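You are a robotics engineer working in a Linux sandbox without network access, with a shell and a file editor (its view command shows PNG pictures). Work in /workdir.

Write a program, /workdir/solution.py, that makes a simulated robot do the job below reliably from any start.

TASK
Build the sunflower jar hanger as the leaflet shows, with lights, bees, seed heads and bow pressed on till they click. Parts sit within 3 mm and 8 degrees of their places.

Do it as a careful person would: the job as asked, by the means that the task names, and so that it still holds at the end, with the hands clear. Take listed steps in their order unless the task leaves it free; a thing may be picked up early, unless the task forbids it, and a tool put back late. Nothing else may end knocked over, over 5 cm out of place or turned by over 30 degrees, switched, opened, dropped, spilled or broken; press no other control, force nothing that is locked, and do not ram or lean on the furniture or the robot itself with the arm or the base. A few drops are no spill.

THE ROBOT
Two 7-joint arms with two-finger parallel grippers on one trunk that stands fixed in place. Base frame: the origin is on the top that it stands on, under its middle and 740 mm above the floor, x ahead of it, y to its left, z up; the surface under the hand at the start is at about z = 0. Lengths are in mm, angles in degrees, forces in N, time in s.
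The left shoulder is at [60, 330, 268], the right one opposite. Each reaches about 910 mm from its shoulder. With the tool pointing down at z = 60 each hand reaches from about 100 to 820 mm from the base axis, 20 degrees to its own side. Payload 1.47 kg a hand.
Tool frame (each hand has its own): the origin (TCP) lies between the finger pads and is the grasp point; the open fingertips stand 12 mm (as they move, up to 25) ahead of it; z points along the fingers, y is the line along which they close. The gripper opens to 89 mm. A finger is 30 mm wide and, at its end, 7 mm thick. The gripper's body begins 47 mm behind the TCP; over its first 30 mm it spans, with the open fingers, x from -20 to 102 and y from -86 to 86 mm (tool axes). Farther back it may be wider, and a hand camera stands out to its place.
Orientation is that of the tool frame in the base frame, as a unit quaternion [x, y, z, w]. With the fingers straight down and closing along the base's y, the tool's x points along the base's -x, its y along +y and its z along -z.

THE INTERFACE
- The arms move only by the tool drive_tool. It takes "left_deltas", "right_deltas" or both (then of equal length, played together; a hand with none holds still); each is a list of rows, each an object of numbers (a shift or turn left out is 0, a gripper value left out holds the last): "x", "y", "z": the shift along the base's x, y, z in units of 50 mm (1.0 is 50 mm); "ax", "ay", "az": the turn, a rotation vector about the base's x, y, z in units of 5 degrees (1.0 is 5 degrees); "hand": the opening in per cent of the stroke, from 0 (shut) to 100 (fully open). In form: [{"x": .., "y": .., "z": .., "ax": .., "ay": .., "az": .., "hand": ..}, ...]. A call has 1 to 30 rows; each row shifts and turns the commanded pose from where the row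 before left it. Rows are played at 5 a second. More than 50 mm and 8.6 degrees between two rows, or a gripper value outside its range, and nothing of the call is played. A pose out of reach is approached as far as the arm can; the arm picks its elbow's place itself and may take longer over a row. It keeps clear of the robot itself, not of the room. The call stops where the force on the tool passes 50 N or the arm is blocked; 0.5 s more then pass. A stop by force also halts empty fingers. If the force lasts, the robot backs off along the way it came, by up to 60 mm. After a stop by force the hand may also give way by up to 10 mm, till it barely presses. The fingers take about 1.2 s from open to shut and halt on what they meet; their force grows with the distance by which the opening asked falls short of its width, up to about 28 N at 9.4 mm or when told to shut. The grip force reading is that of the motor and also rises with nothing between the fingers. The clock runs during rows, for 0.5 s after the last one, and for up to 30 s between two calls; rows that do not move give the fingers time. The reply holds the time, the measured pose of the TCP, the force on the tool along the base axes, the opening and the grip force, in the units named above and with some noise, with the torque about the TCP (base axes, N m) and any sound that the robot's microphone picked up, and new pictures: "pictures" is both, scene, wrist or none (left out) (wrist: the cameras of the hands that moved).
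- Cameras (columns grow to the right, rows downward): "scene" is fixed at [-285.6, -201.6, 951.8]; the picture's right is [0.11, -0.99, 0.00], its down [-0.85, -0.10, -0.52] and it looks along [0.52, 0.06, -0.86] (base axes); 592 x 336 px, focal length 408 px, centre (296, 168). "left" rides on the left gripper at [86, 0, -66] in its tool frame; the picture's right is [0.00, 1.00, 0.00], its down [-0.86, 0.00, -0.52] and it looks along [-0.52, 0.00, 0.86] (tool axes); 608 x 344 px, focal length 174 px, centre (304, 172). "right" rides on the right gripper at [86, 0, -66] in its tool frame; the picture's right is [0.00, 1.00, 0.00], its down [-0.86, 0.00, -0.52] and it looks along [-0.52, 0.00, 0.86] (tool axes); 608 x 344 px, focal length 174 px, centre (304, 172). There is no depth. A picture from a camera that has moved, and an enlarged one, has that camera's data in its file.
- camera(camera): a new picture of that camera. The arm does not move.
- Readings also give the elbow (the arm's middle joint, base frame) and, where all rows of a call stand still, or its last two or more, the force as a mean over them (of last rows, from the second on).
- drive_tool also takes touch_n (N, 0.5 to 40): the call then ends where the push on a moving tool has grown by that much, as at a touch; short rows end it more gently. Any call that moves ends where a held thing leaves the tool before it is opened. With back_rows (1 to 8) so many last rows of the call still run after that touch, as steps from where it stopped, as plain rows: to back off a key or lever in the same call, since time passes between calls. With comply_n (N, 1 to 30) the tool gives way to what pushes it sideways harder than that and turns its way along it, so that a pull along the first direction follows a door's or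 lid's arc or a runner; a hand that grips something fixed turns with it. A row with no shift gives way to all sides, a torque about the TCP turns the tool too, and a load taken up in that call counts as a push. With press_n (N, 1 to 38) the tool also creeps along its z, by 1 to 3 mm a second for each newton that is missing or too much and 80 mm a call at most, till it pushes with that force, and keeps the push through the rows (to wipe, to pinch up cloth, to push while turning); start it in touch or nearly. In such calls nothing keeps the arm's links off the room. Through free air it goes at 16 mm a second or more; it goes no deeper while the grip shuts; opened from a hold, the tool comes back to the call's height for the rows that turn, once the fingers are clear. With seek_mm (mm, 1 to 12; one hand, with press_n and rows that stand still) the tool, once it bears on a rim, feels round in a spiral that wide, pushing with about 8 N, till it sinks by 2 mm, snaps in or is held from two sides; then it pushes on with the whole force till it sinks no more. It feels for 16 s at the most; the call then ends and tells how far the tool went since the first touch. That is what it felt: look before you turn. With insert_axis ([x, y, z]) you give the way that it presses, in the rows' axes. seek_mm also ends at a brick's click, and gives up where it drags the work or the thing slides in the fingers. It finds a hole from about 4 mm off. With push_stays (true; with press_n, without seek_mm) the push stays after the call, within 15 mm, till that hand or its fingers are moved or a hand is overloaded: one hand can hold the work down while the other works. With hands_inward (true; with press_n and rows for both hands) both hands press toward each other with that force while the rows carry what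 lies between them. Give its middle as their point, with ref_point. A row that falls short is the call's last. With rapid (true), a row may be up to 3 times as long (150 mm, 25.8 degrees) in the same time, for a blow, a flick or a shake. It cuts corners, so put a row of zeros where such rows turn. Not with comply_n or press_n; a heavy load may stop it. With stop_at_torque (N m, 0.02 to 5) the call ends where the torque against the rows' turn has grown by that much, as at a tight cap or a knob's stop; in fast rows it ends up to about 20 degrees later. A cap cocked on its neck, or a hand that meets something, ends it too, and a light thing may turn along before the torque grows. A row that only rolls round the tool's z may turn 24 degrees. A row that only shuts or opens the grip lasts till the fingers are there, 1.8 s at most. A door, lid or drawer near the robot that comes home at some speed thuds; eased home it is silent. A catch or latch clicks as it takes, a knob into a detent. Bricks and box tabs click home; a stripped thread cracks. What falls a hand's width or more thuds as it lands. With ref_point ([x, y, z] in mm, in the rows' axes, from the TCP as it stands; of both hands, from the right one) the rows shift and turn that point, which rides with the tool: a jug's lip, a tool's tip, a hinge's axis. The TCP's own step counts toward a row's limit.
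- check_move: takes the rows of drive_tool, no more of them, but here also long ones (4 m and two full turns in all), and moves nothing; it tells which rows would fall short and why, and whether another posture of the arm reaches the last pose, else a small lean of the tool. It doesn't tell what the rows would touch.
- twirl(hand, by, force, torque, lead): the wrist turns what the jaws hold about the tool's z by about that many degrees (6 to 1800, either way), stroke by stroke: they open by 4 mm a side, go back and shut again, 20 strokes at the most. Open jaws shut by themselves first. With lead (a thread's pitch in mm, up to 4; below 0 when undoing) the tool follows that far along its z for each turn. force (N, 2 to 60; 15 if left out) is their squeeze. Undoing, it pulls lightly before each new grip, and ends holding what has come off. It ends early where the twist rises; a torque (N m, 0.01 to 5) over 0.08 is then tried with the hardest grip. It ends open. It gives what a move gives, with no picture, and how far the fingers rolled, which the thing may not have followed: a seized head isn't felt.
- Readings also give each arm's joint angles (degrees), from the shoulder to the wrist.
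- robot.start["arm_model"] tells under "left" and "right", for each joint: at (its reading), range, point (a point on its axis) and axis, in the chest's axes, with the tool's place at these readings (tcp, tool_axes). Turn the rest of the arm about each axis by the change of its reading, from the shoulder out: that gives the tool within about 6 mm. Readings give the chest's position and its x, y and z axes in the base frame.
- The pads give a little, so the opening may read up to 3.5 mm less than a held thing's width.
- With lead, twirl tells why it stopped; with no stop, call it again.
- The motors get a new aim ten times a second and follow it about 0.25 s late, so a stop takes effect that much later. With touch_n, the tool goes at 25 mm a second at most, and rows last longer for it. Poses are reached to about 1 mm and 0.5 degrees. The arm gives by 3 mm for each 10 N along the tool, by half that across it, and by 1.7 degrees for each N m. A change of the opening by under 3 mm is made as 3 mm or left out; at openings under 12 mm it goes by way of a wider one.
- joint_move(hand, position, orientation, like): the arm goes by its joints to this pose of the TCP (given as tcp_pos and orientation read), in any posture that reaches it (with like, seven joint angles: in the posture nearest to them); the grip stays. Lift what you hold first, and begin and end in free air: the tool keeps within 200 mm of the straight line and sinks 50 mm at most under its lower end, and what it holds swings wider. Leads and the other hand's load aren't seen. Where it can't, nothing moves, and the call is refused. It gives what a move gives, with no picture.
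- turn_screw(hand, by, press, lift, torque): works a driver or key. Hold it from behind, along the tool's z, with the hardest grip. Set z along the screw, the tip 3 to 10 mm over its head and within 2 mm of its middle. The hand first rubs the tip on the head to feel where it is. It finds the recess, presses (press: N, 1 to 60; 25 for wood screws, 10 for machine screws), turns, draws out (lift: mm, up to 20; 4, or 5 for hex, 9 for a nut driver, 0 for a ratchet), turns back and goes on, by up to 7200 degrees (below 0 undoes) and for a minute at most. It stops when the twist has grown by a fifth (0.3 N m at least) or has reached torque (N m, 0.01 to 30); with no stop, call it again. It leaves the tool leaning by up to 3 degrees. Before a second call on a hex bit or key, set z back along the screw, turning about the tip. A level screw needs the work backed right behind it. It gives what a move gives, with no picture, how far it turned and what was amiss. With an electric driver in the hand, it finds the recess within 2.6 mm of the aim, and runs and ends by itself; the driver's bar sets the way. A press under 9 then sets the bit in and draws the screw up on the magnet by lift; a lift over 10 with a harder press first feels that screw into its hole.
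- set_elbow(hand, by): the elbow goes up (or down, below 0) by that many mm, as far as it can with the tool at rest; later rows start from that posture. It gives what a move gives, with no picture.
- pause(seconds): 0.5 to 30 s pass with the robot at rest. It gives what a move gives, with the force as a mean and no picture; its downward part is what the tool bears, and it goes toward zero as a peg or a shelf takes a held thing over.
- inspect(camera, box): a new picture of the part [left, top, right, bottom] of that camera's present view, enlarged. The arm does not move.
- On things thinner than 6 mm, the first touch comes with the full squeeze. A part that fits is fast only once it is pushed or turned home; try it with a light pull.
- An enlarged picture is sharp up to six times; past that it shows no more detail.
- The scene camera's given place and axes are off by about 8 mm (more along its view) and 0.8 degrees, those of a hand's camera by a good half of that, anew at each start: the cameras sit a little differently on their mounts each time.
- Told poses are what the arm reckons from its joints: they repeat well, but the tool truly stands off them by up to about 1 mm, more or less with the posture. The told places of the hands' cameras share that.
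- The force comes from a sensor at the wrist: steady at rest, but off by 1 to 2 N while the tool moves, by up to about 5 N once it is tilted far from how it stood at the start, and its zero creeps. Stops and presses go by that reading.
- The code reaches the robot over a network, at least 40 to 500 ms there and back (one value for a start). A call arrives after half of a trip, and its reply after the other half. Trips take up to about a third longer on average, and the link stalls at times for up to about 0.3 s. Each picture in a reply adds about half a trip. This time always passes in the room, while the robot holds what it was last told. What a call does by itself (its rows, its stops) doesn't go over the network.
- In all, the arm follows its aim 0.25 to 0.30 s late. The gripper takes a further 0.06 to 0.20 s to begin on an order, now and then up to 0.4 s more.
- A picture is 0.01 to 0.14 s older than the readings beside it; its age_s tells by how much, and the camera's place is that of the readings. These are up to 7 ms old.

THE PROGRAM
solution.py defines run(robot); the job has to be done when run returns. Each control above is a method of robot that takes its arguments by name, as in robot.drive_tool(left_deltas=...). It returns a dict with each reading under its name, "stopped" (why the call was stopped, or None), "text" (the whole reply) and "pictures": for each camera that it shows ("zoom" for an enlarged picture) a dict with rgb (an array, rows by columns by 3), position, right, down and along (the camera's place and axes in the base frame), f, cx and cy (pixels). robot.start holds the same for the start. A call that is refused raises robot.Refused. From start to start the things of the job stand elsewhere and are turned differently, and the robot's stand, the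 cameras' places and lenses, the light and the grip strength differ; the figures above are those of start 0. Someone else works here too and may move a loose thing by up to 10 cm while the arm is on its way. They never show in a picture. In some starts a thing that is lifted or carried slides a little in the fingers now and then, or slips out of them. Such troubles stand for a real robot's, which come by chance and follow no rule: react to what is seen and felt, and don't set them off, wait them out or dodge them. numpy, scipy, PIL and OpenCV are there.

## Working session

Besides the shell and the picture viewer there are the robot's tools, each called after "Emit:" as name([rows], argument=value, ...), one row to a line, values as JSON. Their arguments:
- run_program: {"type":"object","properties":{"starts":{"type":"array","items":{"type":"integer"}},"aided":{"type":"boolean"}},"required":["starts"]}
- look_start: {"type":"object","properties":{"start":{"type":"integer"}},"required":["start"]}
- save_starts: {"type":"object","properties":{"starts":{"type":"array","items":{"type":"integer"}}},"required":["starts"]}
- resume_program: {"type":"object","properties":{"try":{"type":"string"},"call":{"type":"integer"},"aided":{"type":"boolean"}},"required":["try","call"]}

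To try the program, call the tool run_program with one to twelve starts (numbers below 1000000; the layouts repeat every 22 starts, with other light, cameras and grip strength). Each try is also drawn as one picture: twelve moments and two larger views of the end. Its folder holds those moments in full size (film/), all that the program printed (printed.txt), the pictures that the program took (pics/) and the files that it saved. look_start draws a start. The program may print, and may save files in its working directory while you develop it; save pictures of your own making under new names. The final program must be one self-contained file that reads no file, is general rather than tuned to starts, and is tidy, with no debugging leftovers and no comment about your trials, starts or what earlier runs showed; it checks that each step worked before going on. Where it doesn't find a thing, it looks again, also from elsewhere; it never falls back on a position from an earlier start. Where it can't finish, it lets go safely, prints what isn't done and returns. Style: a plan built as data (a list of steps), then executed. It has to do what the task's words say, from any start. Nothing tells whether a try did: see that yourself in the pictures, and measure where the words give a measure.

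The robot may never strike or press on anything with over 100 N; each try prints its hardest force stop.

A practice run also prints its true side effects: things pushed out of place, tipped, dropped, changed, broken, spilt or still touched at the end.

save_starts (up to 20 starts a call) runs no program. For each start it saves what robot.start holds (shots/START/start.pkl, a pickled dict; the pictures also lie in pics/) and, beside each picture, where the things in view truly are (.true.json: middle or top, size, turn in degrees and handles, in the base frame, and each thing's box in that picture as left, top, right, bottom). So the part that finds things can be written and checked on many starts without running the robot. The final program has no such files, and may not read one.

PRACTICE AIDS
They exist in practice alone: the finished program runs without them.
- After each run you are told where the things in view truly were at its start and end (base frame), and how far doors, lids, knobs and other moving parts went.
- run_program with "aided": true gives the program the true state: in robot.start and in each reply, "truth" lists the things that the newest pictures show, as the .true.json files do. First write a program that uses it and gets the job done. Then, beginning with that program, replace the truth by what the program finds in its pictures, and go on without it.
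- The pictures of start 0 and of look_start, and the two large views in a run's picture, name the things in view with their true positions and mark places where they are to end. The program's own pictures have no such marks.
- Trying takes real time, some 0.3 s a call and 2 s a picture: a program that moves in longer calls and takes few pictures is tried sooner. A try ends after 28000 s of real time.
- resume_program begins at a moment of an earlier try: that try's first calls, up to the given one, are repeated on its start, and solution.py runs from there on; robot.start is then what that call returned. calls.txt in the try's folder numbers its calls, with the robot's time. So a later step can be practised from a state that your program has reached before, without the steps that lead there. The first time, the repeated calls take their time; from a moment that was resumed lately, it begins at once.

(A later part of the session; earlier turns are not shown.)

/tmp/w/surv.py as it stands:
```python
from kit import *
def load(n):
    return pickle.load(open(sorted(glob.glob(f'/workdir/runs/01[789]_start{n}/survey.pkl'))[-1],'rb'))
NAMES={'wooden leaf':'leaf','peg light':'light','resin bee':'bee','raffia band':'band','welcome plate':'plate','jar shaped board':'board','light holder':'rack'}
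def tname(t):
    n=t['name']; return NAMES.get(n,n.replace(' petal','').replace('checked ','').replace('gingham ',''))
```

```bash
cd /workdir; cat dev/src/75_scout.py dev/src/80_planner.py
```

```text
class Scout(Mover):
    """Knows where things are, and looks for them."""

    def __init__(self, robot):
        super().__init__(robot)
        self.board, self.things, self.clutter = None, [], np.zeros((0, 3))
        self.done, self.views, self.fallen = [], [], set()
        self.cells = self.doubt = self.seen = None

    @property
    def fitted(self):
        return [Thing(step.kind, self.board.pose @ step.seat) for step in self.done]

    def obstacles(self, without):
        """Points on all but these things; the board and whatever bears them count as a little lower than they are."""
        clouds = [self.clutter + [0, 0, 6]]
        for thing in [self.board, *self.fitted, *self.things] if self.board else []:
            if thing not in without:
                bears = thing is self.board or any(thing.bears(other) for other in without)
                clouds.append(thing.cloud - 3 * bears * UP)
        return np.vstack(clouds)

    def get_bearings(self):
        """Find the leaflet and the board, turning the hands if need be, and calibrate both cameras."""
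        pictures = [self.picture(data, name) for name, data in self.robot.start["pictures"].items()]
        for turn in (40, -80, None):
            self.leaflet = find_leaflet(pictures)
            poses, share = max((rough_boards(p) for p in pictures), key=lambda found: found[1])
            if self.leaflet is not None and share > 0.15:
                break
            if turn is None:
                raise Trouble("the leaflet and the board can't be found")
            for hand in HANDS:
                self.shift(hand, [0, 0, 30, 0, 0, turn], touch_n=10)
                pictures.append(self.look(hand))
        self.board = Thing(BOARD, poses[0])
        views = [view for hand in sorted(HANDS, key=lambda hand: -norm(SHOULDER[hand] - self.board.middle))
                 for view in self.calibrate(hand)]
        self.leaflet = find_leaflet(views, self.leaflet)
        self.lay_out_cells()

    def calibrate(self, hand):
        """Find how the camera sits on its mount, from views of the board from several sides; returns these."""
        wholes, views, yaws = [], [], list(range(0, 360, 20))
        for along, slopes in ((0, (25, 10, 40)), (100, (10, 25)), (-100, (35, 20)), (0, (5, 20))) * 2:
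            aim = apply(self.board.pose, [along, 0, BOARD_TOP])
            try:
                if len(views) == 4 or not (self.view(hand, aim, 240, slopes, yaws or AROUND)
                                           or self.view(hand, aim, 280, (10, 30, 45))):
                    continue
            except Trouble:
                continue
            wholes.append(self.look(hand))
            if not views:
                self.find_board(wholes[0])
            views.append(self.enlarge(wholes[-1], self.board.points, 8, 4, 2))
            yaws = [yaw for yaw in yaws if abs(wrap(yaw - yaw_of(self.tool(hand)) - 180)) > 55]
        start = self.board.pose

        def place(x, picture):
            return picture.camera @ inverse(twist(x[:6])) @ inverse(picture.camera) @ start @ flat(*x[6:])

        x, found = fit(views, BOARD.shape, place, [5, 5, 5, 0.6, 0.6, 0.6, 20, 20, 0.02, 5], (12, 6, 3, 1.5, 0.7, 0.7))
        if found < 0.6 * BOARD.clear:
            raise Trouble(f"the {hand} camera can't be calibrated on the board")
        self.mount_error[hand], self.board.pose = twist(x[:6]), start @ flat(*x[6:])
        self.calibrated.add(hand)
        return [replace(whole, camera=whole.camera @ self.mount_error[hand]) for whole in wholes]

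    def find_board(self, whole):
        """Look for the board all over the picture."""
        guesses = [refine([whole], Thing(BOARD, T), [10, 10, 5, 1, 1, 4], (12, 6, 3, 1.5))
                   for T in [*rough_boards(whole)[0], self.board.pose]]
        self.board.pose = levelled(max(guesses, key=lambda guess: guess[1])[0].pose)

    def sight_board(self, whole, near, covered=()):
        """Measure the board anew, most closely round a point."""
        whole = replace(whole, hidden=whole.hidden.copy())
        for thing in [*self.fitted, *covered]:
            whole.hide(thing.points)
        pictures = [whole, self.enlarge(whole, near[None], 70, 3)]
        for reaches in ((3, 1.5, 0.7), (6, 3, 1.5, 0.7)):
            board, quality = refine(pictures, Thing(BOARD, levelled(self.board.pose)), [3, 3, 1, 0.1, 0.1, 1], reaches)
            if quality > FAIR:
                self.board.pose = board.pose
                return
            self.find_board(whole)
        raise Trouble("the board can't be made out")

    def on_table(self, points):
        """Whether the points lie over the table, and not behind the leaflet."""
        x, y, _ = np.moveaxis(apply(inverse(self.leaflet), points), -1, 0)
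        behind = (x > -3) & (np.abs(y) < LEAFLET_SIZE[0] / 2 + 5)
        return (x > TABLE[0][0] + 10) & (x < TABLE[0][1] - 10) & (np.abs(y) < TABLE[1][1] - 10) & ~behind

    def lay_out_cells(self):
        """Points all over the table, and how likely each is to hold something unknown that the hands can reach."""
        (x0, x1), (y0, y1) = TABLE
        self.cells = apply(self.leaflet, level(np.mgrid[x0:x1 + 30:30, y0:y1 + 30:30].reshape(2, -1).T, 0))
        reach = np.min([norm(self.cells[:, :2] - SHOULDER[hand][:2]) for hand in HANDS], 0)
        taken = (norm(self.cells[:, None] - FIXED_BALLS[:, :3]) < FIXED_BALLS[:, 3] + 10).any(1)
        self.doubt = (self.on_table(self.cells) & ~taken) * np.clip((900 - reach) / 150, 0, 1)
        self.seen = np.zeros(len(self.cells), bool)

    def take_stock(self, whole, middle, radius, tiles=1, slant=2.0, covered=()):
        """Bring what is known up to date, within that radius of the middle."""
        def of_interest(points):
            rays = points - whole.camera[:3, 3]
            return (self.on_table(points) & (norm(rays[..., :2]) < -slant * rays[..., 2])
                    & (norm(points[..., :2] - middle[:2]) < radius))

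        whole = replace(whole, hidden=whole.hidden.copy())
        half, length = LEAFLET_SIZE[0] / 2 + 4, LEAFLET_SIZE[1] + 4
        whole.hide(apply(self.leaflet, on_leaflet(np.array([-half, half, half, -half]), np.array([0, 0, length, length]))))
        for thing in covered:
            whole.hide(apply(thing.pose, box(thing.kind.shape.points.min(0), thing.kind.shape.points.max(0), 2)))
        area = level(np.mgrid[-radius:radius:25j, -radius:radius:25j].reshape(2, -1).T + middle[:2], 6)
        area = area[of_interest(area) & whole.shows(whole.project(area))]
        if not len(area):
            return
        picture = self.enlarge(whole, area, radius / 12, 4, tiles)
        top = Map(picture, area[:, :2].min(0) - radius / 12, area[:, :2].max(0) + radius / 12, 1.0, of_interest, self.fallen)
        kept = [thing for thing in self.things if top.sees(thing.cloud).mean() < 0.7]
        found, unknown = top.things([self.board, *self.fitted, *kept], [thing for thing in self.things if thing not in kept])
        whole.hide_balls(FIXED_BALLS + [0, 0, 0, 12])
        unknown = unknown[whole.shows(whole.project(unknown))]
        self.things = kept + found
        self.clutter = np.vstack([self.clutter[~top.sees(self.clutter)], unknown])
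        for thing in self.things:
            self.clutter = self.clutter[cKDTree(thing.cloud[:, :2]).query(self.clutter[:, :2])[0] > 8]
        seen = top.sees(self.cells + [0, 0, 6])
        whole_cell = np.all([top.sees(self.cells + [x, y, 6]) for x in (-20, 20) for y in (-20, 20)], 0)
        self.seen |= seen
        self.doubt *= np.where(whole_cell, 0.04, np.where(seen, 0.4, 1.0))
        if len(unknown):
            self.suspect(unknown[::10], 25, 0.5)

    def suspect(self, points, spread, doubt):
        """Note that something unknown may lie round these points."""
        distance = cKDTree(np.reshape(points, (-1, 3))[:, :2]).query(self.cells[:, :2])[0]
        self.doubt = np.maximum(self.doubt, doubt * np.exp(-(distance / spread) ** 2) * (self.doubt > 0))

    def survey(self, target=None):
        """Look at the target, or where something unknown is likeliest, from another side than before."""
        if target is None:
            want = self.doubt / (1 + (norm(self.cells - self.board.middle) / 500) ** 2)
            target = self.cells[np.argmax(np.exp(-(norm(self.cells[:, None] - self.cells) / 170) ** 2) @ want * want ** 0.3)]
        self.doubt *= 1 - 0.6 * np.exp(-(norm(self.cells - target) / 60) ** 2)
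        before = [yaw for place, yaw in self.views if norm(place - target) < 130][-3:]
        yaws = [yaw for yaw in AROUND if all(abs(wrap(yaw - other)) > 40 for other in before)]
        for height, some in ((370, yaws), (260, yaws), (370, AROUND)):
            for hand in sorted(HANDS, key=lambda hand: abs(norm(SHOULDER[hand] - target) - 450) + 150 * (hand in self.parked)):
                if self.view(hand, target, height, (0, 15, 30, 45), some):
                    self.views.append((target, yaw_of(self.tool(hand)) + 180))
                    return self.take_stock(self.look(hand), target, 1.2 * height, 4, 1.25)
# ---------------------------------------------------------------- planning how to move a part

EASES = (0.0, 0.6, 1.3)  # shares of the safety margins that are given up in turn where there is little room


@dataclass(eq=False)
class Step:
    name: str
    kind: Kind
    seat: np.ndarray  # the part's place on the board
    entry: float  # how far over its seat it first meets the board's pin or hole
    clicks: bool = False


@dataclass(eq=False)
class Transfer:
    """One pick and place."""
    thing: Thing
    hand: str
    hold: Hold
    tool: np.ndarray  # in the thing's frame
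    opening: float
    posture: np.ndarray  # in which the hand stands over the thing
    cost: float
    slant: float = 0.0  # of the way down to the thing
    spot: np.ndarray = None  # the pose in which the thing is set down, unless it goes to its seat
    troubles: int = 0


def can_set_down(tools):
    """Whether the tools, given over a level surface, point down and keep the hand off it."""
    balls = hand_balls(20)[1]
    return ((tools[:, 2, 2] < -0.25) & ((apply(tools, balls[:, :3])[..., 2] - balls[:, 3]).min(1) > 4)
            & (apply(tools, box((-15, 0, 20), (15, 0, 25)))[..., 2].min(1) > -3))


def tipping(thing, tool):
    """The pose just over the table from which a thing, gripped so and let go, falls upright or onto its side; and its cost."""
    shape, on_back = thing.kind.shape, thing.rest[2, 2] < -0.5
    tools = np.array([pose(R=downward(0, tilt)) for tilt in range(-72, 55, 2)])
    poses = tools @ inverse(tool)
    pads, rest = ((apply(tools, balls[:, :3])[..., 2] - balls[:, 3]).min(1) for balls in hand_balls(40))
    lowest = apply(poses, shape.points)[..., 2].min(1)
    drop = np.maximum(lowest - np.minimum(pads - 2.5, rest - 8), 2)
    lean = np.degrees(np.arccos(np.clip(poses[:, 2, 2], -1, 1)))
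    balance = np.degrees(np.arctan2((shape.points @ np.cross(tool[:3, 1], UP)).max(), shape.height / 2))
    costs = np.where(lean < balance - (4 if on_back else 25), lean / 10,
                     np.where(on_back & (np.abs(lean - 90) < 1.5), 12, np.inf)) + np.where(drop < 13, drop / 2, np.inf)
    k = np.argmin(costs)
    return flat(z=drop[k] - lowest[k]) @ poses[k], costs[k]


class Planner(Scout):
    """Chooses the part, the hand and the grip, and where to set a part down in between."""

    def costs(self, space, poses, tools, per_degree=1 / 15, slant=0.0):
        """What it takes to grip a thing in each pose (rows) at each tool pose (columns), and the postures over it."""
        tools = np.asarray(poses)[:, None] @ tools
        costs, postures = space.reach(tools, self.joints(space.hand), slant=slant)
        return costs + per_degree * lean_of(tools), postures

    def grips(self, thing, without=()):
        """The ways in which the hands can take the thing where it lies, the easiest first."""
        if any(thing.bears(other) for other in self.things if other not in without):
            return []
        ways = []
        for hand in HANDS:
            for hold in (hold for hold in thing.kind.holds if hold.rest is thing.rest):
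                tools = hold.tools(self.ease > 0)
                for spare, slant, penalty in [(12, 0, 0.0), (7, 0, 1.5)] + [(9, 1.4, 1.0)] * (self.ease > 0):
                    space = self.space_for(hand, hold.width + spare, (thing, *without))
                    extra = penalty + hold.cost + 0.4 * (hand in self.parked)
                    costs, postures = (a[0] for a in self.costs(space, [thing.pose], tools, slant=slant))
                    ways += [Transfer(thing, hand, hold, tool, hold.width + spare, q, cost + extra, slant)
                             for tool, q, cost in zip(tools, postures, costs) if np.isfinite(cost)]
                    tools = tools[np.isinf(costs)]
                    if not len(tools):
                        break
        return sorted(ways, key=lambda way: way.cost)

    def seat_costs(self, step, hand, tools, without):
        """What it takes to bring the part to its seat with each of these grips."""
        space = self.space_for(hand, step.kind.holds[0].width + 8, without)
        return self.costs(space, step.kind.alike(self.board.pose @ step.seat), tools)[0].min(0)

    def spots(self, thing):
        """Free places on the table, those with room round them and on the way to the board first."""
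        taken = np.vstack([self.obstacles((thing,))[::4], self.cells[~self.seen | (self.doubt == 0) | (self.doubt > 1)]])
        room = cKDTree(taken[:, :2]).query(self.cells[:, :2])[0] - max(thing.kind.shape.radius, 20)
        cost = (norm(self.cells - thing.middle) + norm(self.cells - self.board.middle)) / 300 + np.maximum(70 - room, 0) / 15
        chosen = []
        for k in np.argsort(cost + 0.3 * RANDOM.random(len(cost))):
            if room[k] > 15 and len(chosen) < 30 and all(norm(self.cells[k] - other) > 55 for other, _ in chosen):
                chosen.append((self.cells[k], cost[k]))
        return chosen

    def grips_to_seat(self, step, thing):
        """For each hand the best few grips in which it can bring the thing to its seat: (room, tools, costs)."""
        hold, onward = thing.kind.holds[0], []
        tools = hold.tools(self.ease > 0)
        for hand in HANDS:
            costs = self.seat_costs(step, hand, tools, (thing,))
            best = np.argsort(costs)[:min(4, np.isfinite(costs).sum())]
            onward += [(self.space_for(hand, hold.width + 12, (thing,)), tools[best], costs[best])] * (len(best) > 0)
        return onward

    def grips_to_right(self, thing):
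        """For each hand the grips in which it can stand the lying thing up or tip it over: (room, tools, costs)."""
        onward = []
        for hold in (hold for hold in thing.kind.holds if hold.rest is thing.rest):
            tools = hold.tools()[can_set_down(hold.tools()) | np.isfinite([tipping(thing, tool)[1] for tool in hold.tools()])]
            onward += [(self.space_for(hand, hold.width + 12, (thing,)), tools, lean_of(thing.rest @ tools) / 15)
                       for hand in HANDS if len(tools)]
        return onward

    def by_way_of_table(self, ways, rest, onward=None):
        """The best of these ways to set their thing down in that rest, where one of the onward grips can take it."""
        ways = [way for way in ways if can_set_down(rest @ way.tool[None])[0]]
        ways = [way for hand in HANDS for way in [way for way in ways if way.hand == hand][:4]]
        if not ways or onward == []:
            return None
        thing, found = ways[0].thing, []
        spaces = [self.space_for(way.hand, way.hold.width + 12, (thing,)) for way in ways]
        for spot, spot_cost in self.spots(thing):
            poses = np.array([flat(*spot, yaw) @ rest for yaw in AROUND])
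            after = 0.0 if onward is None else np.min(
                [(self.costs(space, poses, tools)[0] + costs).min(1) for space, tools, costs in onward], 0)
            if np.isinf(np.min(after)):
                continue
            totals = np.array([way.cost + spot_cost + after + self.costs(space, poses, way.tool[None], 1 / 40)[0][:, 0]
                               for way, space in zip(ways, spaces)])
            k, turn = np.unravel_index(np.argmin(totals), totals.shape)
            if np.isfinite(totals[k, turn]):
                found.append(replace(ways[k], cost=totals[k, turn], spot=poses[turn]))
            if len(found) == 4:
                break
        return min(found, key=lambda way: way.cost, default=None)

    def aside(self, ways):
        """The best of these ways to put their thing out of the way, upright if that can be."""
        return self.by_way_of_table(ways, UPRIGHT) or (self.by_way_of_table(ways, ways[0].hold.rest) if ways else None)

    def tip_over(self, ways):
        """The best of these ways to turn their thing, which lies on its back or side, toward upright."""
        options = sorted(((way, *tipping(way.thing, way.tool)) for way in ways), key=lambda option: option[0].cost + 2 * option[2])
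        return next(filter(None, (self.by_way_of_table([way], T) for way, T, cost in options[:4] if np.isfinite(cost))), None)

    def straight_to_seat(self, step, ways):
        """The best of these ways that goes on to the seat in the same grip, or None."""
        found = []
        for hand in HANDS:
            some = [way for way in ways if way.hand == hand and way.hold is step.kind.holds[0]]
            costs = self.seat_costs(step, hand, np.array([way.tool for way in some]), (some[0].thing,)) if some else ()
            found += [replace(way, cost=way.cost + cost) for way, cost in zip(some, costs) if np.isfinite(cost)]
        return min(found, key=lambda way: way.cost, default=None)

    def transfers(self, step):
        """Transfers that bring a part for that step nearer to its seat, the best sort first; None where there is none."""
        near_seat = cKDTree(Thing(step.kind, self.board.pose @ step.seat).cloud[:, :2])
        in_the_way = [thing for thing in self.things if near_seat.query(thing.cloud[:, :2])[0].min() < 3]
        for other in in_the_way:
            if other.kind is not step.kind:
                yield self.aside(self.grips(other))
        parts = ([thing for thing in in_the_way if thing.kind is step.kind]
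                 or [thing for thing in self.things if thing.kind is step.kind])
        free = sorted(filter(None, map(self.grips, parts)), key=lambda ways: ways[0].cost)
        yield min(filter(None, (self.straight_to_seat(step, ways) for ways in free)), key=lambda way: way.cost, default=None)
        for ways in free:
            yield self.by_way_of_table(ways, UPRIGHT, self.grips_to_seat(step, ways[0].thing))
        for ways in (ways for ways in free if ways[0].hold.rest is not UPRIGHT):
            yield self.by_way_of_table(ways, UPRIGHT) or self.tip_over(ways)
            yield self.by_way_of_table(ways, ways[0].hold.rest, self.grips_to_right(ways[0].thing))
        for thing in (thing for thing in parts if all(ways[0].thing is not thing for ways in free)):
            for other in sorted(self.things, key=lambda other: norm(other.middle - thing.middle))[1:4]:
                if self.grips(thing, (other,)):
                    yield self.aside(self.grips(other))

    def plan(self, step):
        """The next transfer for that step, with full margins if that can be; None if there is none."""
        for self.ease in (0.0, 0.3, 1.0):
            for transfer in filter(None, self.transfers(step)):
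                return transfer
        self.ease = 0.0

    def crampedness(self, step, shift):
        """How hard the step's seat is to get at, with the board shifted so far; 0 if there is room enough."""
        step = replace(step, seat=inverse(self.board.pose) @ pose(shift) @ self.board.pose @ step.seat)
        cost = min(self.seat_costs(step, hand, step.kind.holds[0].tools(), (self.board,)).min() for hand in HANDS)
        return np.clip(cost - 2.5, 0, 10)

    def plan_slide(self, steps):
        """The shift of the board that gives most room at these seats without its running into anything."""
        others = cKDTree(self.obstacles((self.board,))[:, :2])
        outline = self.board.cloud[::5]

        def cost(shift):
            room = others.query(outline[:, :2] + shift[:2])[0].min() if others.n else np.inf
            return (sum(self.crampedness(step, shift) for step in steps) + norm(shift) / 30 + max(20 - room, 0) / 5
                    + 10 * (~self.on_table(outline + 1.3 * shift)).any())

        return min([np.zeros(3), *level(oval(20, count=12), 0), *level(oval(33, count=12), 0)], key=cost)

    def plan_press(self, step, hand):
        """How to set the shut fingertips, or their lower edge, on the seated part: hand, pose and posture over it."""
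        top = apply(self.board.pose @ step.seat, [0, 0, step.kind.shape.height])
        tools = np.array([pose(top, downward(yaw_of(self.tool(hand)) + yaw, tilt)) @ flat(-13.5 * np.sign(tilt), 0, -fingertip(0))
                          for yaw in AROUND for tilt in (0, 8, -8, 15, -15, 22, -22, 30, -30)])
        for self.ease in EASES:
            options = [(cost + 2 * (arm != hand) + lean_of(tool) / 3, arm, tool, q) for arm in HANDS
                       for cost, q, tool in zip(*self.space_for(arm, 0).reach(tools, self.joints(arm), 45), tools)
                       if np.isfinite(cost)]
            if options:
                return min(options, key=lambda option: option[0])[1:]
        raise Trouble(f"no hand can press on the {step.kind.name}")
```

```bash
cd /workdir; cat dev/src/60_body.py dev/src/70_mover.py; cat dev/src/30_space.py
```

```text
# ---------------------------------------------------------------- driving the robot

class Body:
    """The robot's controls, in poses and mm."""

    def __init__(self, robot):
        self.robot, self.reading = robot, robot.start
        self.mount_error = {hand: np.eye(4) for hand in HANDS}
        self.calibrated, self.clicked = set(), False

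    def call(self, control, **arguments):
        try:
            reply = getattr(self.robot, control)(**arguments)
        except self.robot.Refused as refusal:
            raise Refusal(f"{control} was refused: {refusal}") from None
        if "left_tcp_pos" in reply:
            self.reading = reply
        self.clicked |= any(sound in str(reply.get("heard")) for sound in ("snap", "click"))
        if "left the tool" in (reply.get("stopped") or ""):
            raise Dropped("the part slipped out of the fingers")
        return reply

    def tool(self, hand):
        return pose(self.reading[hand + "_tcp_pos"], Rotation.from_quat(self.reading[hand + "_orientation"]).as_matrix())

    def joints(self, hand):
        return np.array(self.reading[hand + "_joint angles"], float)

    def opening(self, hand):
        return float(self.reading[hand + "_grip_width"])

    def force(self, hand):
        return np.array(self.reading[hand + "_wrist_force"], float)

    def balls(self, hand, q=None):
        """Balls that fill that arm and its hand, as it stands or in the posture q."""
        frames, places, tools = chain(hand, self.joints(hand) if q is None else q)
        pads, rest = hand_balls(self.opening(hand))
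        small = np.vstack([rest, pads[::5]])
        return np.vstack([np.c_[link_balls(frames, places)[0], ARM_BALLS[:, 4]],
                          np.c_[apply(tools[0], small[:, :3]), small[:, 3]]])

    def shift(self, hand, change, step=25.0, opening=None, rest=0, **options):
        """Move by a shift and a rotation vector in rows of that step; returns why it stopped, or None."""
        change = np.r_[change, np.zeros(6 - len(change))]
        count = int(np.clip(np.ceil(max(norm(change[:3]) / step, norm(change[3:]) / 6)), 1, 30 - rest))
        row = dict(zip(("x", "y", "z", "ax", "ay", "az"), (change / count / np.repeat([50, 5], 3)).tolist()))
        if opening is not None:
            row["hand"] = float(np.clip(100 * opening / STROKE, 0, 100))
        return self.call("drive_tool", **{hand + "_deltas": [row] * count + [{}] * rest}, **options)["stopped"]

    def move(self, hand, goal, **options):
        return self.shift(hand, difference(self.tool(hand), goal), **options)

    def grip(self, hand, opening):
        self.shift(hand, [], opening=opening)
        return self.opening(hand)

    def swing(self, hand, q, splits=3):
        """Go by the joints to that posture, in shorter legs or at last by rows; returns why it stopped, or None."""
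        T = chain(hand, q)[2][0]
        with suppress(Refusal):
            return self.call("joint_move", hand=hand, position=T[:3, 3].tolist(), like=q.tolist(),
                             orientation=Rotation.from_matrix(T[:3, :3]).as_quat().tolist())["stopped"]
        if splits:
            return self.swing(hand, (self.joints(hand) + q) / 2, splits - 1) or self.swing(hand, q, splits - 1)
        return self.move(hand, T, step=15) or ("it fell short" if np.abs(self.joints(hand) - q).max() > 10 else None)

    def picture(self, data, hand, subject=None):
        """Wrap a whole picture, with the camera's calibration applied and the robot marked, unless behind the subject."""
        axes = np.column_stack([data["right"], data["down"], data["along"]])
        camera = pose(data["position"], Rotation.from_matrix(axes).as_matrix())
        p = Picture(data["rgb"], camera, data["f"], np.array([data["cx"], data["cy"]]) - 0.5)
        if hand in HANDS:
            p.hand, p.tool, p.opening = hand, self.tool(hand), self.opening(hand)
            p.camera = camera @ self.mount_error[hand]
            p.hide_fingers(1.0 if hand in self.calibrated else 7.0)
        balls = np.vstack([self.balls(arm)[:12 if arm == hand else None] * [1, 1, 1, 0.85] for arm in HANDS]
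                          + [FIXED_BALLS * [1, 1, 1, 0.8]])
        if subject is not None:
            balls = balls[norm(balls[:, :3] - camera[:3, 3]) < norm(subject - camera[:3, 3]) + 0.5 * balls[:, 3]]
        p.hide_balls(balls)
        colours = p.rgb[::2, ::2][p.hidden[::2, ::2] == 0]
        grey = colours[greyish(colours / np.array([153.0, 146.0, 152.0]), 0.13)]
        p.white = np.median(grey, 0) if len(grey) > 500 else np.array([153.0, 146.0, 152.0])
        return p

    def look(self, hand, subject=None):
        """A new picture, taken once the arm has come to rest."""
        self.call("pause", seconds=0.5)
        return self.picture(self.call("camera", camera=hand)["pictures"][hand], hand, subject)

    def enlarge(self, whole, points=None, margin=0.0, zoom=6.0, tiles=1):
        """The part of the present view round the points, pieced together from enlarged pictures."""
        size = np.array(whole.hidden.shape[::-1])
        low, high = np.zeros(2), size
        if points is not None:
            pixels, spread = whole.project(points), margin * whole.scale(points)[:, None]
            ahead = pixels[:, 0] > -1e4
            if not ahead.any():
                return whole
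            low = np.clip((pixels - spread)[ahead].min(0), 0, size - 8)
            high = np.clip((pixels + spread)[ahead].max(0), low + 8, size)
        zoom = min(zoom, tiles / ((high - low) / size).max())
        if zoom < 1.3:
            return whole
        tile = np.ceil(size / zoom - 1e-6).astype(int)
        count = np.minimum(np.ceil((high - low) / tile - 1e-6), tiles).astype(int)
        span = np.minimum(count * tile, size)
        corner = np.clip(np.round((low + high - span) / 2), 0, size - span).astype(int)
        k = (size / tile).min()
        part = np.s_[corner[1]:corner[1] + span[1], corner[0]:corner[0] + span[0]]
        rgb, hidden = (cv2.resize(a[part], None, fx=k, fy=k) for a in (whole.rgb, whole.hidden))
        result = replace(whole, rgb=rgb.copy(), hidden=hidden, f=whole.f * k, centre=(whole.centre - corner + 0.5) * k - 0.5)
        for index in np.ndindex(*count):
            start = corner + np.minimum(index * tile, span - tile)
            if whole.hidden[start[1]:start[1] + tile[1], start[0]:start[0] + tile[0]].mean() > 0.95:
                continue
            data = self.call("inspect", camera=whole.hand, box=np.r_[start, start + tile].tolist())["pictures"]["zoom"]
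            factor = result.f / data["f"]
            warp = np.c_[factor * np.eye(2), result.centre - factor * (np.array([data["cx"], data["cy"]]) - 0.5)]
            piece = cv2.warpAffine(data["rgb"], warp, rgb.shape[1::-1], flags=cv2.INTER_CUBIC, borderMode=cv2.BORDER_REPLICATE)
            inside = cv2.warpAffine(np.ones_like(data["rgb"][..., 0]), warp, rgb.shape[1::-1], flags=cv2.INTER_NEAREST)
            gain = np.array(cv2.mean(rgb, inside)[:3]) / np.maximum(cv2.mean(piece, inside)[:3], 1)
            cv2.copyTo(cv2.transform(piece, np.diag(gain)), inside, result.rgb)
        return result
class Mover(Body):
    """Takes the hands from place to place without touching anything."""

    def __init__(self, robot):
        super().__init__(robot)
        self.leaflet, self.parked, self.ease = None, set(), 0.0
        self.refused = {hand: [] for hand in HANDS}

    def obstacles(self, without):
        return np.zeros((0, 3))

    def load(self, hand):
        return None

    def space(self, hand):
        """The room for that arm as things are now."""
        return Space(hand, self.leaflet, self.balls(OTHER[hand]), self.obstacles(()), self.opening(hand),
                     self.load(hand), self.refused[hand])

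    def space_for(self, hand, opening, without=()):
        """The room for that arm with that opening, once the other one has made way."""
        shoulder = np.array([[*SHOULDER[OTHER[hand]], 70]])
        return Space(hand, self.leaflet, shoulder, self.obstacles(without), opening, None, self.refused[hand], self.ease)

    def go(self, hand, q):
        """Move the arm to that posture by a free way."""
        way = self.space(hand).route(self.joints(hand), q)
        try:
            if way is None:
                raise Trouble(f"there is no free way for the {hand} arm")
            self.parked.discard(hand)
            for a, b in zip(way, way[1:]):
                for leg in short_legs(hand, a, b):
                    stopped = self.swing(hand, leg)
                    if stopped:
                        raise Trouble(f"the {hand} arm was stopped on its way: {stopped}")
        except Dropped:
            raise
        except Trouble:
            self.refused[hand].append(q)
            raise

    def travel(self, hand, q, opening=None):
        """Get the other arm out of the way, set the fingers and go to that posture."""
        self.park(OTHER[hand], np.vstack([self.balls(hand, q) - [0, 0, down, 0] for down in (0, HOVER)]))
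        if opening is not None and abs(self.opening(hand) - opening) > 2:
            self.grip(hand, opening)
        self.go(hand, q)

    def rise(self, hand):
        """Lift a hand that stands low straight up, clear of the work."""
        height = self.space(hand).height(self.tool(hand))
        if height < HOVER - 5:
            self.shift(hand, [0, 0, HOVER + 5 - height], step=15)

    def park(self, hand, needed=FIXED_BALLS[-1:]):
        """Fold the arm up over its own base, facing away from the other one and clear of the balls that it needs."""
        def hindrance(q):
            balls = self.balls(hand, q)
            return max(50 - gap_between(balls[:, :3], balls[:, 3], needed[:, :3], needed[:, 3]), 0)

        if hand in self.parked and hindrance(None) < 10:
            return
        side, roll = (1 if hand == "left" else -1), self.joints(hand)[6] * SENSE[hand][6]
        options = np.array([[side * out, lean, 0, 75, 0, 105 - lean, np.clip(roll + turn, -150, 150)]
                            for out in range(0, 151, 15) for lean in (-25, -5, 15) for turn in (0, 60, -60, 120, -120)])
        cost = np.abs(side * options[:, 0] - 75) / 15 + np.abs(options[:, 6] - roll) / 60 + options[:, 1] / 20
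        options = options * SENSE[hand]
        cost += sum(4 * (np.abs(options - q).max(1) < 10) for q in self.refused[hand]) + np.array(list(map(hindrance, options)))
        self.go(hand, options[np.argmin(cost + np.maximum(15 - self.space(hand).gap(options), 0))])
        self.parked.add(hand)

    def view(self, hand, point, distance, slopes=(0, 15, 30), yaws=AROUND):
        """Aim the hand's camera at the point, as steeply as can be; returns whether that was possible."""
        options = [(yaw, slope) for slope in slopes for yaw in yaws]
        tools = []
        for yaw, slope in options:
            R = downward(yaw, slope - 31.1)
            tools.append(pose(point - R @ (CAMERA_MOUNT[:3, 3] + distance * CAMERA_MOUNT[:3, 2]), R))
        costs, q = self.space_for(hand, STROKE).reach(tools, self.joints(hand), rise=0)
        costs += np.abs(np.array(options)[:, 1]) / 30
        if np.isinf(costs.min()):
            return False
        self.travel(hand, q[np.argmin(costs)])
        if self.opening(hand) < STROKE - 5:
            self.grip(hand, STROKE)
        return True
# ---------------------------------------------------------------- free space and paths

LEAFLET_SIZE, LEAFLET_LEAN = (428.0, 306.0), 30.0
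# The work place as seen from the middle of the leaflet's foot (x into the leaflet, y to its left).
TABLE = ((-590.0, 205.0), (-650.0, 650.0))
WALLS = np.array([[-1.0, 0.0, 205.0], [0.0, 1.0, 765.0]])
HOVER = 60.0
RANDOM = np.random.default_rng(0)


def gap_between(a, radii_a, b, radii_b):
    """Least gap between two sets of balls, for each row of a."""
    squared = (a ** 2).sum(-1)[..., None] + (b ** 2).sum(-1)[..., None, :] - 2 * a @ np.swapaxes(b, -1, -2)
    return (np.sqrt(np.maximum(squared, 0)) - radii_a[:, None] - radii_b).min((-1, -2))


class Space:
    """The room left for one arm, with a given opening and load, among the given things."""

    def __init__(self, hand, leaflet, other_balls, things, opening, load=None, refused=(), ease=0.0):
        self.hand, self.to_room, self.refused = hand, inverse(leaflet), refused
        self.ease = ease  # share of the margins that may be used up
        self.pads, self.rest = hand_balls(opening)
        self.load = np.zeros((0, 4)) if load is None else load
        self.robot = np.vstack([FIXED_BALLS, other_balls + [0, 0, 0, 18]])
        self.tree = cKDTree(things if len(things) else [[0, 0, -1e4]])

    def from_room(self, centres, radii):
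        x, y, z = np.moveaxis(apply(self.to_room, centres), -1, 0)
        sin, cos = np.sin(np.radians(LEAFLET_LEAN)), np.cos(np.radians(LEAFLET_LEAN))
        front, along = z * sin - x * cos, x * sin + z * cos
        beyond = np.maximum(along - LEAFLET_SIZE[1], 0)
        profile = np.where(beyond > 0, np.hypot(front, beyond), front)
        profile = np.where(front < 0, np.maximum(z - LEAFLET_SIZE[1] * cos, 0), profile)
        gap = np.hypot(profile, np.maximum(np.abs(y) - LEAFLET_SIZE[0] / 2, 0))
        for a, b, c in WALLS:
            gap = np.minimum(gap, a * x + b * y + c)
        return (gap - radii).min(-1)

    def from_things(self, centres, radii):
        gap = np.full(centres.shape[:-1], 100.0)
        low = centres[..., 2] - radii < 80
        gap[low] = self.tree.query(centres[low], distance_upper_bound=90)[0]
        return np.minimum((gap - radii).min(-1), 25)

    def hand_gap(self, tools):
        """Spare room round the hand at these tool poses; below 0 it is too tight."""
        small = np.vstack([self.pads, self.load])
        pads, rest = apply(tools, small[:, :3]), apply(tools, self.rest[:, :3])
        radii = self.rest[:, 3]
        return np.min([
            np.where((pads[..., 2] - small[:, 3])[:, :len(self.pads)].min(-1) > 0.5, 100, -1),
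            self.from_room(pads, small[:, 3]) - 6 + 2 * self.ease,
            self.from_things(pads, small[:, 3]) - 1.5 + self.ease,
            gap_between(pads, small[:, 3], self.robot[:, :3], self.robot[:, 3]) - 4 + 6 * self.ease,
            self.from_room(rest, radii) - 8 + 4 * self.ease,
            self.from_things(rest, radii) - 4 + 2.5 * self.ease,
            (rest[..., 2] - radii).min(-1) - 6 + 3 * self.ease,
            gap_between(rest, radii, self.robot[:, :3], self.robot[:, 3]) - 6 + 11 * self.ease], 0)

    def arm_gap(self, q):
        """Spare room round the arm's links in these postures."""
        frames, places, tools = chain(self.hand, q)
        links, radii = link_balls(frames, places), ARM_BALLS[:, 4]
        hand = np.vstack([self.rest, self.load, self.pads[::5]])
        front = np.concatenate([links[:, WRIST_BALLS], apply(tools, hand[:, :3])], 1)
        front_radii = np.concatenate([radii[WRIST_BALLS], hand[:, 3]])
        return np.min([
            self.from_room(links, radii) - 20, (links[..., 2] - radii).min(-1) - 25,
            self.from_things(links[:, WRIST_BALLS], radii[WRIST_BALLS]) - 4 - 7 * self.ease,
            gap_between(links[:, 5:], radii[5:], self.robot[:, :3], self.robot[:, 3]) - 10,
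            gap_between(front, front_radii, links[:, SHOULDER_BALLS], radii[SHOULDER_BALLS]) - 6,
            gap_between(apply(tools, self.rest[-5:, :3]), self.rest[-5:, 3], links[:, 6:14], radii[6:14]) - 4], 0) + 10 * self.ease

    def gap(self, q):
        """Spare room in these postures, for an arm on its way over the table."""
        tools = chain(self.hand, q)[2]
        return np.min([self.arm_gap(q), self.hand_gap(tools), self.height(tools) - 25], 0)

    def height(self, tools):
        """How high the hand and its load stand over the table."""
        balls = np.vstack([self.pads, self.rest, self.load])
        return (apply(tools, balls[:, :3])[..., 2] - balls[:, 3]).min(-1)

    def reach(self, tools, near=None, rise=HOVER, slant=0.0):
        """For each tool pose: the cost of getting there from above, and the posture to begin in."""
        _, first, copies = np.unique(np.round(tools, 1).reshape(-1, 16) + 0.0, return_index=True, return_inverse=True, axis=0)
        tools, copies = np.reshape(tools, (-1, 4, 4))[first], copies.reshape(np.shape(tools)[:-2])
        costs, best = np.full(len(tools), np.inf), np.zeros((len(tools), 7))
        room = np.full(len(tools), np.inf)
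        for height in np.linspace(0, rise, 6 if rise else 1):
            open_ = room > 0
            room[open_] = np.minimum(room[open_], self.hand_gap(raised(tools[open_], height, slant)))
        open_ = np.flatnonzero(room > 0)
        q, index = postures(self.hand, tools[open_], 7 - 3 * self.ease)
        if not len(q):
            return costs[copies], best[copies]
        index = open_[index]
        cost = awkwardness(q) + np.maximum(5 - room[index], 0) / 4
        if near is not None:
            cost += np.abs(q - near).max(1) / 250 + np.abs(q - near).mean(1) / 100
        for refused in self.refused:
            distance, angle = apart(chain(self.hand, refused)[2], tools[index])
            cost += 3 * np.exp(-(np.abs(q - refused).max(1) / 30) ** 2) + 3 * np.exp(-(distance / 90) ** 2 - (angle / 12) ** 2)
        order = np.lexsort((cost, index))
        q, index, cost = q[order], index[order], cost[order]
        rank = np.arange(len(q)) - np.searchsorted(index, index)
        for low, high in ((0, 2), (2, 10), (10, 50)):
            k = np.flatnonzero((rank >= low) & (rank < high) & np.isinf(costs[index]))
            gap = self.arm_gap(q[k]) if len(k) else np.zeros(0)
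            k, gap = k[gap > 0], gap[gap > 0]
            if not len(k):
                continue
            goal = raised(tools[index[k]], rise, slant)
            above = follow(self.hand, q[k], goal, 2)
            gap = np.minimum(gap, self.arm_gap(above))
            good = (gap > 0) & (slack(above) > 5 - 2 * self.ease) & (apart(chain(self.hand, above)[2], goal)[0] < 1)
            for i, total, start in zip(index[k][good], (cost[k] + np.maximum(15 - gap, 0) / 15)[good], above[good]):
                if total < costs[i]:
                    costs[i], best[i] = total, start
        return costs[copies], best[copies]

    def route(self, start, goal):
        """Postures that lead from start to goal by straight moves of the joints, or None."""
        ends = np.array([start, goal])
        need = np.minimum(self.gap(ends), 10) - 1.5
        if need[1] < -16:
            return None

        def free(a, b):
            q = np.linspace(a, b, int(np.abs(b - a).max() / 2.5) + 3)
            close = np.abs(q[:, None] - ends).max(-1) < 12
            return np.all(self.gap(q) > np.where(close, need, max(need.min(), 4)).min(-1))

        if free(start, goal):
            return [start, goal]
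        tools = chain(self.hand, ends)[2]
        lifted = [follow(self.hand, ends, raised(tools, by)) for by in (40, 100, 200)]
        folded = [ends * [1, 0, 0, 0, 0, 0, 1] + [0, q2, 0, q4, 0, 180 - q2 - q4, 0]
                  for q2, q4 in ((-30, 120), (-10, 80), (0, 45))]
        mixed = [np.where(np.arange(7) == 6, pair[::-1], pair) for pair in lifted[1:] + folded]
        share = RANDOM.random((80, 1))
        scattered = share * lifted[1][0] + (1 - share) * lifted[1][1] + RANDOM.normal(0, 22, (80, 7))
        nodes = np.vstack(lifted + folded + mixed + [scattered])
        nodes = nodes[slack(nodes) > 3]
        nodes = np.vstack([ends, nodes[self.gap(nodes) > 2]])
        length = np.abs(nodes[:, None] - nodes) @ [1, 1.5, 1, 1, 0.5, 0.5, 0.3] + 25
        queue, done = [(0.0, 0.0, [0])], set()
        while queue:
            _, so_far, way = heapq.heappop(queue)
            here = way[-1]
            if here in done or (len(way) > 1 and not free(nodes[way[-2]], nodes[here])):
                continue
            if here == 1:
                return list(nodes[way])
            done.add(here)
            for k in set(range(len(nodes))) - done:
                heapq.heappush(queue, (so_far + length[here, k] + length[k, 1] * (k != 1),
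                                       so_far + length[here, k], way + [k]))
        return None


def short_legs(hand, a, b):
    """Cut a straight move of the joints into legs on which the tool runs nearly straight."""
    p = chain(hand, np.linspace(a, b, 15))[2][:, :3, 3]
    bulge = norm(p - np.linspace(p[0], p[-1], 15)).max()
    if bulge < 110 and p[:, 2].min() > min(p[0, 2], p[-1, 2]) - 25 and np.abs(b - a).max() < 170:
        return [b]
    return short_legs(hand, a, (a + b) / 2) + short_legs(hand, (a + b) / 2, b)
```

```bash
cd /workdir; cat dev/x_drop.py; cat dev/dbg.py; ls runs/033_start17 | head -30; cat dev/raw.py
```

```text
"experiment: the whole job with drops put in"
import sys; sys.path.insert(0,'/workdir/dev')
import dbg, main
from dbg import *
P_LIFT,P_SEAT,P_FLIP=0.08,0.3,0.6
def run(robot):
    rng=np.random.default_rng(int(abs(robot.start['left_tcp_pos'][0]*10))+SEED); W=main.Worker; count={}
    def drop(w,where,tilt):
        h=w.held; n=count[h.thing.kind.name,len(w.done)]=count.get((h.thing.kind.name,len(w.done)),0)+1
        if n>1: return
        if tilt:
            T=w.tool(h.hand); axis=T[:3,1]*np.sign(rng.normal()) if rng.random()<.3 else T[:3,0]*np.sign(rng.normal())
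            w.shift(h.hand,[0,0,35]); w.shift(h.hand,[0,0,0,*(axis*tilt)],touch_n=8)
        v=rng.normal(0,9,2)
        w.call('drive_tool',**{h.hand+'_deltas':[dict(x=v[0]/50,y=v[1]/50,hand=min((h.hold.width+16)/.889,100))]*2+[{}]*2})
        main.print(f'INJECT: {h.thing.kind.name} {where} tilt {tilt:.0f} at {r1(w.tool(h.hand)[:3,3],0)}')
        raise Dropped('injected')
    oldpick,oldcarry,oldout=W.pick,W.carry,W.carry_out
    def pick(w,t):
        oldpick(w,t)
        small=t.thing.kind in (BEE,LEAF,*HEADS.values())
        if rng.random()<P_LIFT*(3 if small else 1): drop(w,'lift',rng.uniform(35,55)*small*(rng.random()<P_FLIP))
    def carry(w,poses):
        k=oldcarry(w,poses)
        if w.held.spot is None and rng.random()<P_SEAT:
            w.shift(w.held.hand,[0,0,-rng.uniform(0,20)]); drop(w,'seat',0)
        return k
    def carry_out(w,step):
        try: oldout(w,step)
        except Trouble as e:
            main.print(f'Stopped {e}')
            if w.held: w.stand_clear()
            w.inserted_by=None
    W.pick,W.carry,W.carry_out=pick,carry,carry_out
    dbg.instrument(robot)
SEED=0
"dev wrapper: trace.txt, ov/*.jpg overlays, pics pickles, worker states"
from kit import *
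from surv import tname
import main, traceback, io
OBJ={}
for k in [BOARD,*LOOSE_KINDS]:
    OBJ['k'+k.name]=k
    for i,h in enumerate(k.holds): OBJ[f'h{i}{k.name}']=h
for s in PLAN: OBJ['s'+s.name]=s
IDS={id(v):k for k,v in OBJ.items()}
class P(pickle.Pickler):
    def persistent_id(s,o): return IDS.get(id(o))
class U(pickle.Unpickler):
    def persistent_load(s,k): return OBJ[k]
def dump(o,f): P(open(f,'wb')).dump(o)
def undump(f): return U(open(f,'rb')).load()
def r1(a,n=1): return np.round(np.asarray(a,float),n).tolist()
def instrument(robot,resume=None):
    R=Logged(robot); out=open('trace.txt','w'); os.makedirs('ov',exist_ok=True); os.makedirs('st',exist_ok=True); S=dict(w=None,fits=[],t0=time.time())
    def tr(*a): print(f"[{R.n} {S['w'].reading.get('t',0):.0f}s]",*a,file=out,flush=True)
    def wrapm(cls,name,before=None,after=None):
        old=getattr(cls,name)
        def f(self,*a,**k):
            S['w']=self; c0=time.process_time(); ctx=before(self,*a,**k) if before else None
            try: r=old(self,*a,**k)
            except Trouble as e:
                if after and name in('sight_held','sight_board'): save(name+'_FAIL')
                raise
            if after: after(self,r,ctx,time.process_time()-c0,*a,**k)
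            return r
        setattr(cls,name,f)
    oldref=main.refine
    def refine(pictures,thing,*a,**k):
        r=oldref(pictures,thing,*a,**k); S['fits'].append((pictures,thing,r)); return r
    main.refine=refine
    def save(name,best=None):
        if not S['fits']: return 0
        pics,guess,(th,q)=best or max(S['fits'],key=lambda f:f[2][1]); p=pics[-1]
        im=overlay(p,[th],1,14); 
        if max(im.shape)<400: im=overlay(p,[th],400/max(im.shape),14)
        cv2.putText(im,'%d %s q%.2f'%(R.n,th.kind.name,q),(2,14),0,0.5,(0,0,255),1); cv2.imwrite(f'ov/{R.n:04d}_{name}.jpg',im)
        dump(dict(pics=[pack(p) for p in pics],guess=guess,thing=th,q=q,truth=list(R.truth.values()),board=S['w'].board.pose,held=S['w'].held),f'st/{R.n:04d}_{name}.pkl')
        return q
    def clear(s,*a,**k): S['fits']=[]; R.truth={}
    def truthof(th):
        c=[t for t in R.truth.values() if tname(t)==th.kind.name and 'centre' in t]
        if not c: return ''
        t=min(c,key=lambda t:norm(np.array(t['centre'])-th.middle)); return '' if norm(np.array(t['centre'])-th.middle)>40 else f"T{t['centre']} y{t['yaw']} tilt{t['tilt']} z{t['foot_top_z']}"
    def desc(th): return f'{th.kind.name}@{r1(th.middle)} y{yaw_of(th.pose):.1f} l{lean_of(th.pose):.1f}'
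    W=main.Worker
    wrapm(W,'get_bearings',after=lambda s,r,c,dt:tr('bearings leaflet',r1(s.leaflet[:2,3]),r1(yaw_of(s.leaflet)),desc(s.board),truthof(s.board),'cpu%.0f'%dt))
    def b_held(s,whole): clear(s); return s.held.tool.copy()
    wrapm(W,'sight_held',b_held,lambda s,r,c,dt,whole:tr('  held q%.2f'%save('held'),'n',len(S['fits']),'moved',r1(difference(inverse(c),inverse(s.held.tool))),'w',s.opening(s.held.hand),desc(r),truthof(r)))
    def b_board(s,*a,**k): clear(s); return s.board.pose.copy()
    wrapm(W,'sight_board',b_board,lambda s,r,c,dt,whole,near,*a:tr('  board q%.2f'%save('board'),'n',len(S['fits']),'moved',r1(apply(s.board.pose@inverse(c),near)-near),r1(difference(c,s.board.pose)[3:],2)))
    def b_stock(s,*a,**k): clear(s); S['map']=None; return list(s.things)
    oldthings=main.Map.things
    def things(self,others,*a):
        r=oldthings(self,others,*a); S['map']=(self,others,*r); return r
    main.Map.things=things
    def a_stock(s,r,old,dt,whole,middle,radius,*a,**k):
        if not S['map']: return tr('  stock nothing')
        m,others,th,unk=S['map']
        tr('  stock',r1(middle[:2],0),radius,'cpu%.0f'%dt,'found',[f'{t.kind.name}{r1(t.middle[:2],0)}'+('' if t.lies_level else 'ASLANT') for t in th] if len(th)>2 else [desc(t)+' '+truthof(t) for t in th],'unk',len(unk),'known',len(s.things))
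        im=np.clip(m.colours[...,::-1]*150,0,255).astype(np.uint8); im[m.seen==0]//=3; k=2 if radius<200 else 1; im=cv2.resize(im,None,fx=k,fy=k)
        for t in th:
            for a in edges(m.top,t.kind.shape,t.pose,2.5)[1]: cv2.circle(im,tuple(np.int32(((a+.5)*k-.5)*16)),8,(255,0,255),-1,cv2.LINE_AA,4)
            cv2.putText(im,t.kind.name,tuple(np.int32(m.top.project(t.middle)*k+[10,-20])),0,0.4,(255,0,0),1)
        for a in m.top.project(unk): cv2.circle(im,tuple(np.int32(a*k)),1,(0,0,255),-1)
        cv2.putText(im,'%d'%R.n,(2,14),0,0.5,(0,0,255),1); cv2.imwrite(f'ov/{R.n:04d}_stock.jpg',im)
        dump(dict(pics=[pack(m.picture)],middle=middle,radius=radius,others=others,found=th,truth=list(R.truth.values())),f'st/{R.n:04d}_stock.pkl')
    wrapm(W,'take_stock',b_stock,a_stock)
    def a_plan(s,t,c,dt,step): tr(' plan',step.name,'cpu%.0f'%dt,*([desc(t.thing),t.hand,'c%.1f'%t.cost,'tilt%.0f'%lean_of(t.thing.pose@t.tool),'open',t.opening,'ease',s.ease,'slant'*(t.slant>0),'' if t.spot is None else f'-> {r1(t.spot[:2,3],0)}'] if t else ['None']))
    wrapm(W,'plan',after=a_plan)
    wrapm(W,'plan_press',after=lambda s,r,c,dt,*a:tr('  pressplan',r[0],'tilt%.0f'%lean_of(r[1]),'ease',s.ease))
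    wrapm(W,'pick',after=lambda s,r,c,dt,t:tr('  picked w',s.opening(t.hand)))
    wrapm(W,'lower',after=lambda s,r,c,dt,hand,goal,force,*a:tr('  lower F',force,'left %.1f'%r,'off',r1(s.tool(hand)[:2,3]-goal[:2,3]),'F',r1(s.force(hand))))
    wrapm(W,'feel_in',after=lambda s,r,c,dt,step,hand,goal,w:tr('  in',r,'at',r1(s.tool(hand)[:3,3]-goal[:3,3])))
    wrapm(W,'slide_board',after=lambda s,r,c,dt,t,sh:tr('  SLID',r1(sh),desc(s.board),truthof(s.board)))
    wrapm(W,'press',after=lambda s,r,c,dt,*a:tr('  PRESS',a[0].name,r,'clicks',int(s.clicked),'maxF %.0f'%R.maxf),before=lambda s,*a:setattr(R,'maxf',0))
    def a_sits(s,ok,c,dt,step,guess,whole,within):
        q=save('sits' if s.held else 'check',S['fits'][-1]); seat=s.board.pose@step.seat; th=S['fits'][-1][2][0]
        rel=min((difference(np.eye(4),inverse(T)@th.pose) for T in step.kind.alike(seat)),key=lambda d:norm(d[3:]))
        tr('  sits' if s.held else '  CHECK',step.name,ok,'q%.2f'%q,'rel',r1(rel),desc(th),truthof(th))
    wrapm(W,'sits',clear,a_sits)
    def b_step(s,step):
        tr('STEP',step.name,'real %.0f'%(time.time()-S['t0'])); dump({k:v for k,v in s.__dict__.items() if k!='robot' and k!='reading'}|dict(reading={k:v for k,v in s.reading.items() if k not in('pictures','truth')}),f'st/{R.n:04d}_state.pkl')
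    wrapm(W,'carry_out',b_step)
    def b_rec(s,t):
        tr('TROUBLE',type(t).__name__,t,*([] if isinstance(t,Trouble) else traceback.format_exception(t))); dump({k:v for k,v in s.__dict__.items() if k!='robot' and k!='reading'}|dict(reading={k:v for k,v in s.reading.items() if k not in('pictures','truth')}),f'st/{R.n:04d}_trouble.pkl')
    wrapm(W,'recover',b_rec)
    if resume:
        def gb(self): S['w']=self; st=undump(resume); self.__dict__.update(st)
        W.get_bearings=gb
    main.print=lambda *a:(tr('PRINT',*a),'Not done' in a[0] and print(a[0][:60]))
    try: main.run(R)
    except Exception: traceback.print_exc(file=sys.stdout); traceback.print_exc(file=out)
    if S['w']: tr('END real %.0f'%(time.time()-S['t0']))
def restore(f):
    st=undump(f); w=main.Worker.__new__(main.Worker); w.__dict__.update(dict(ease=0.0,inserted_by=None,clicked=False,fallen=set())|st); return w
calls.txt
film
film.png
log.txt
ov
pics
printed.txt
solution.py
st
trace.txt
"raw.py out x y r scale  files.. : crops of saved stock pictures round a point"
from dbg import *
def crop(f,c,r,size=330,over=True):
    d=undump(f); p=unpack(d['pics'][-1]); pts=box((c[0]-r,c[1]-r,10),(c[0]+r,c[1]+r,40)); q=p.crop(pts,0,1e9)
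    out=np.zeros((size,size,3),np.uint8)
    if q is None: return out
    k=size/max(q.rgb.shape[:2]); im=cv2.resize(q.rgb[...,::-1],None,fx=k,fy=k,interpolation=cv2.INTER_CUBIC)[:size,:size].copy()
    for t in d.get('found',[d.get('thing')])*over:
        for a in edges(q,t.kind.shape,t.pose,2.5)[1]: cv2.circle(im,tuple(np.int32(((a+.5)*k-.5)*16)),9,(255,0,255),-1,cv2.LINE_AA,4)
    out[:im.shape[0],:im.shape[1]]=im; cv2.putText(out,f.split('start')[1].replace('/st/',' ')[:-4],(2,14),0,0.5,(0,0,255),1); return out
def after(run,n,k=1,kind='stock'): return [f for f in sorted(glob.glob(f'/workdir/runs/{run}/st/*_{kind}.pkl')) if int(f.split('/')[-1][:4])>=n][:k]
def sheet(ims,cols=5):
    while len(ims)%cols: ims.append(0*ims[0])
    cv2.imwrite('/workdir/v/m.png',np.vstack([np.hstack(ims[i:i+cols]) for i in range(0,len(ims),cols)]))
```

```bash
cd /workdir; awk '$1+0>=3480 && $1+0<=3850' runs/033_start17/trace.txt | cut -c1-200 | head -150
```

```text
(no output)
```

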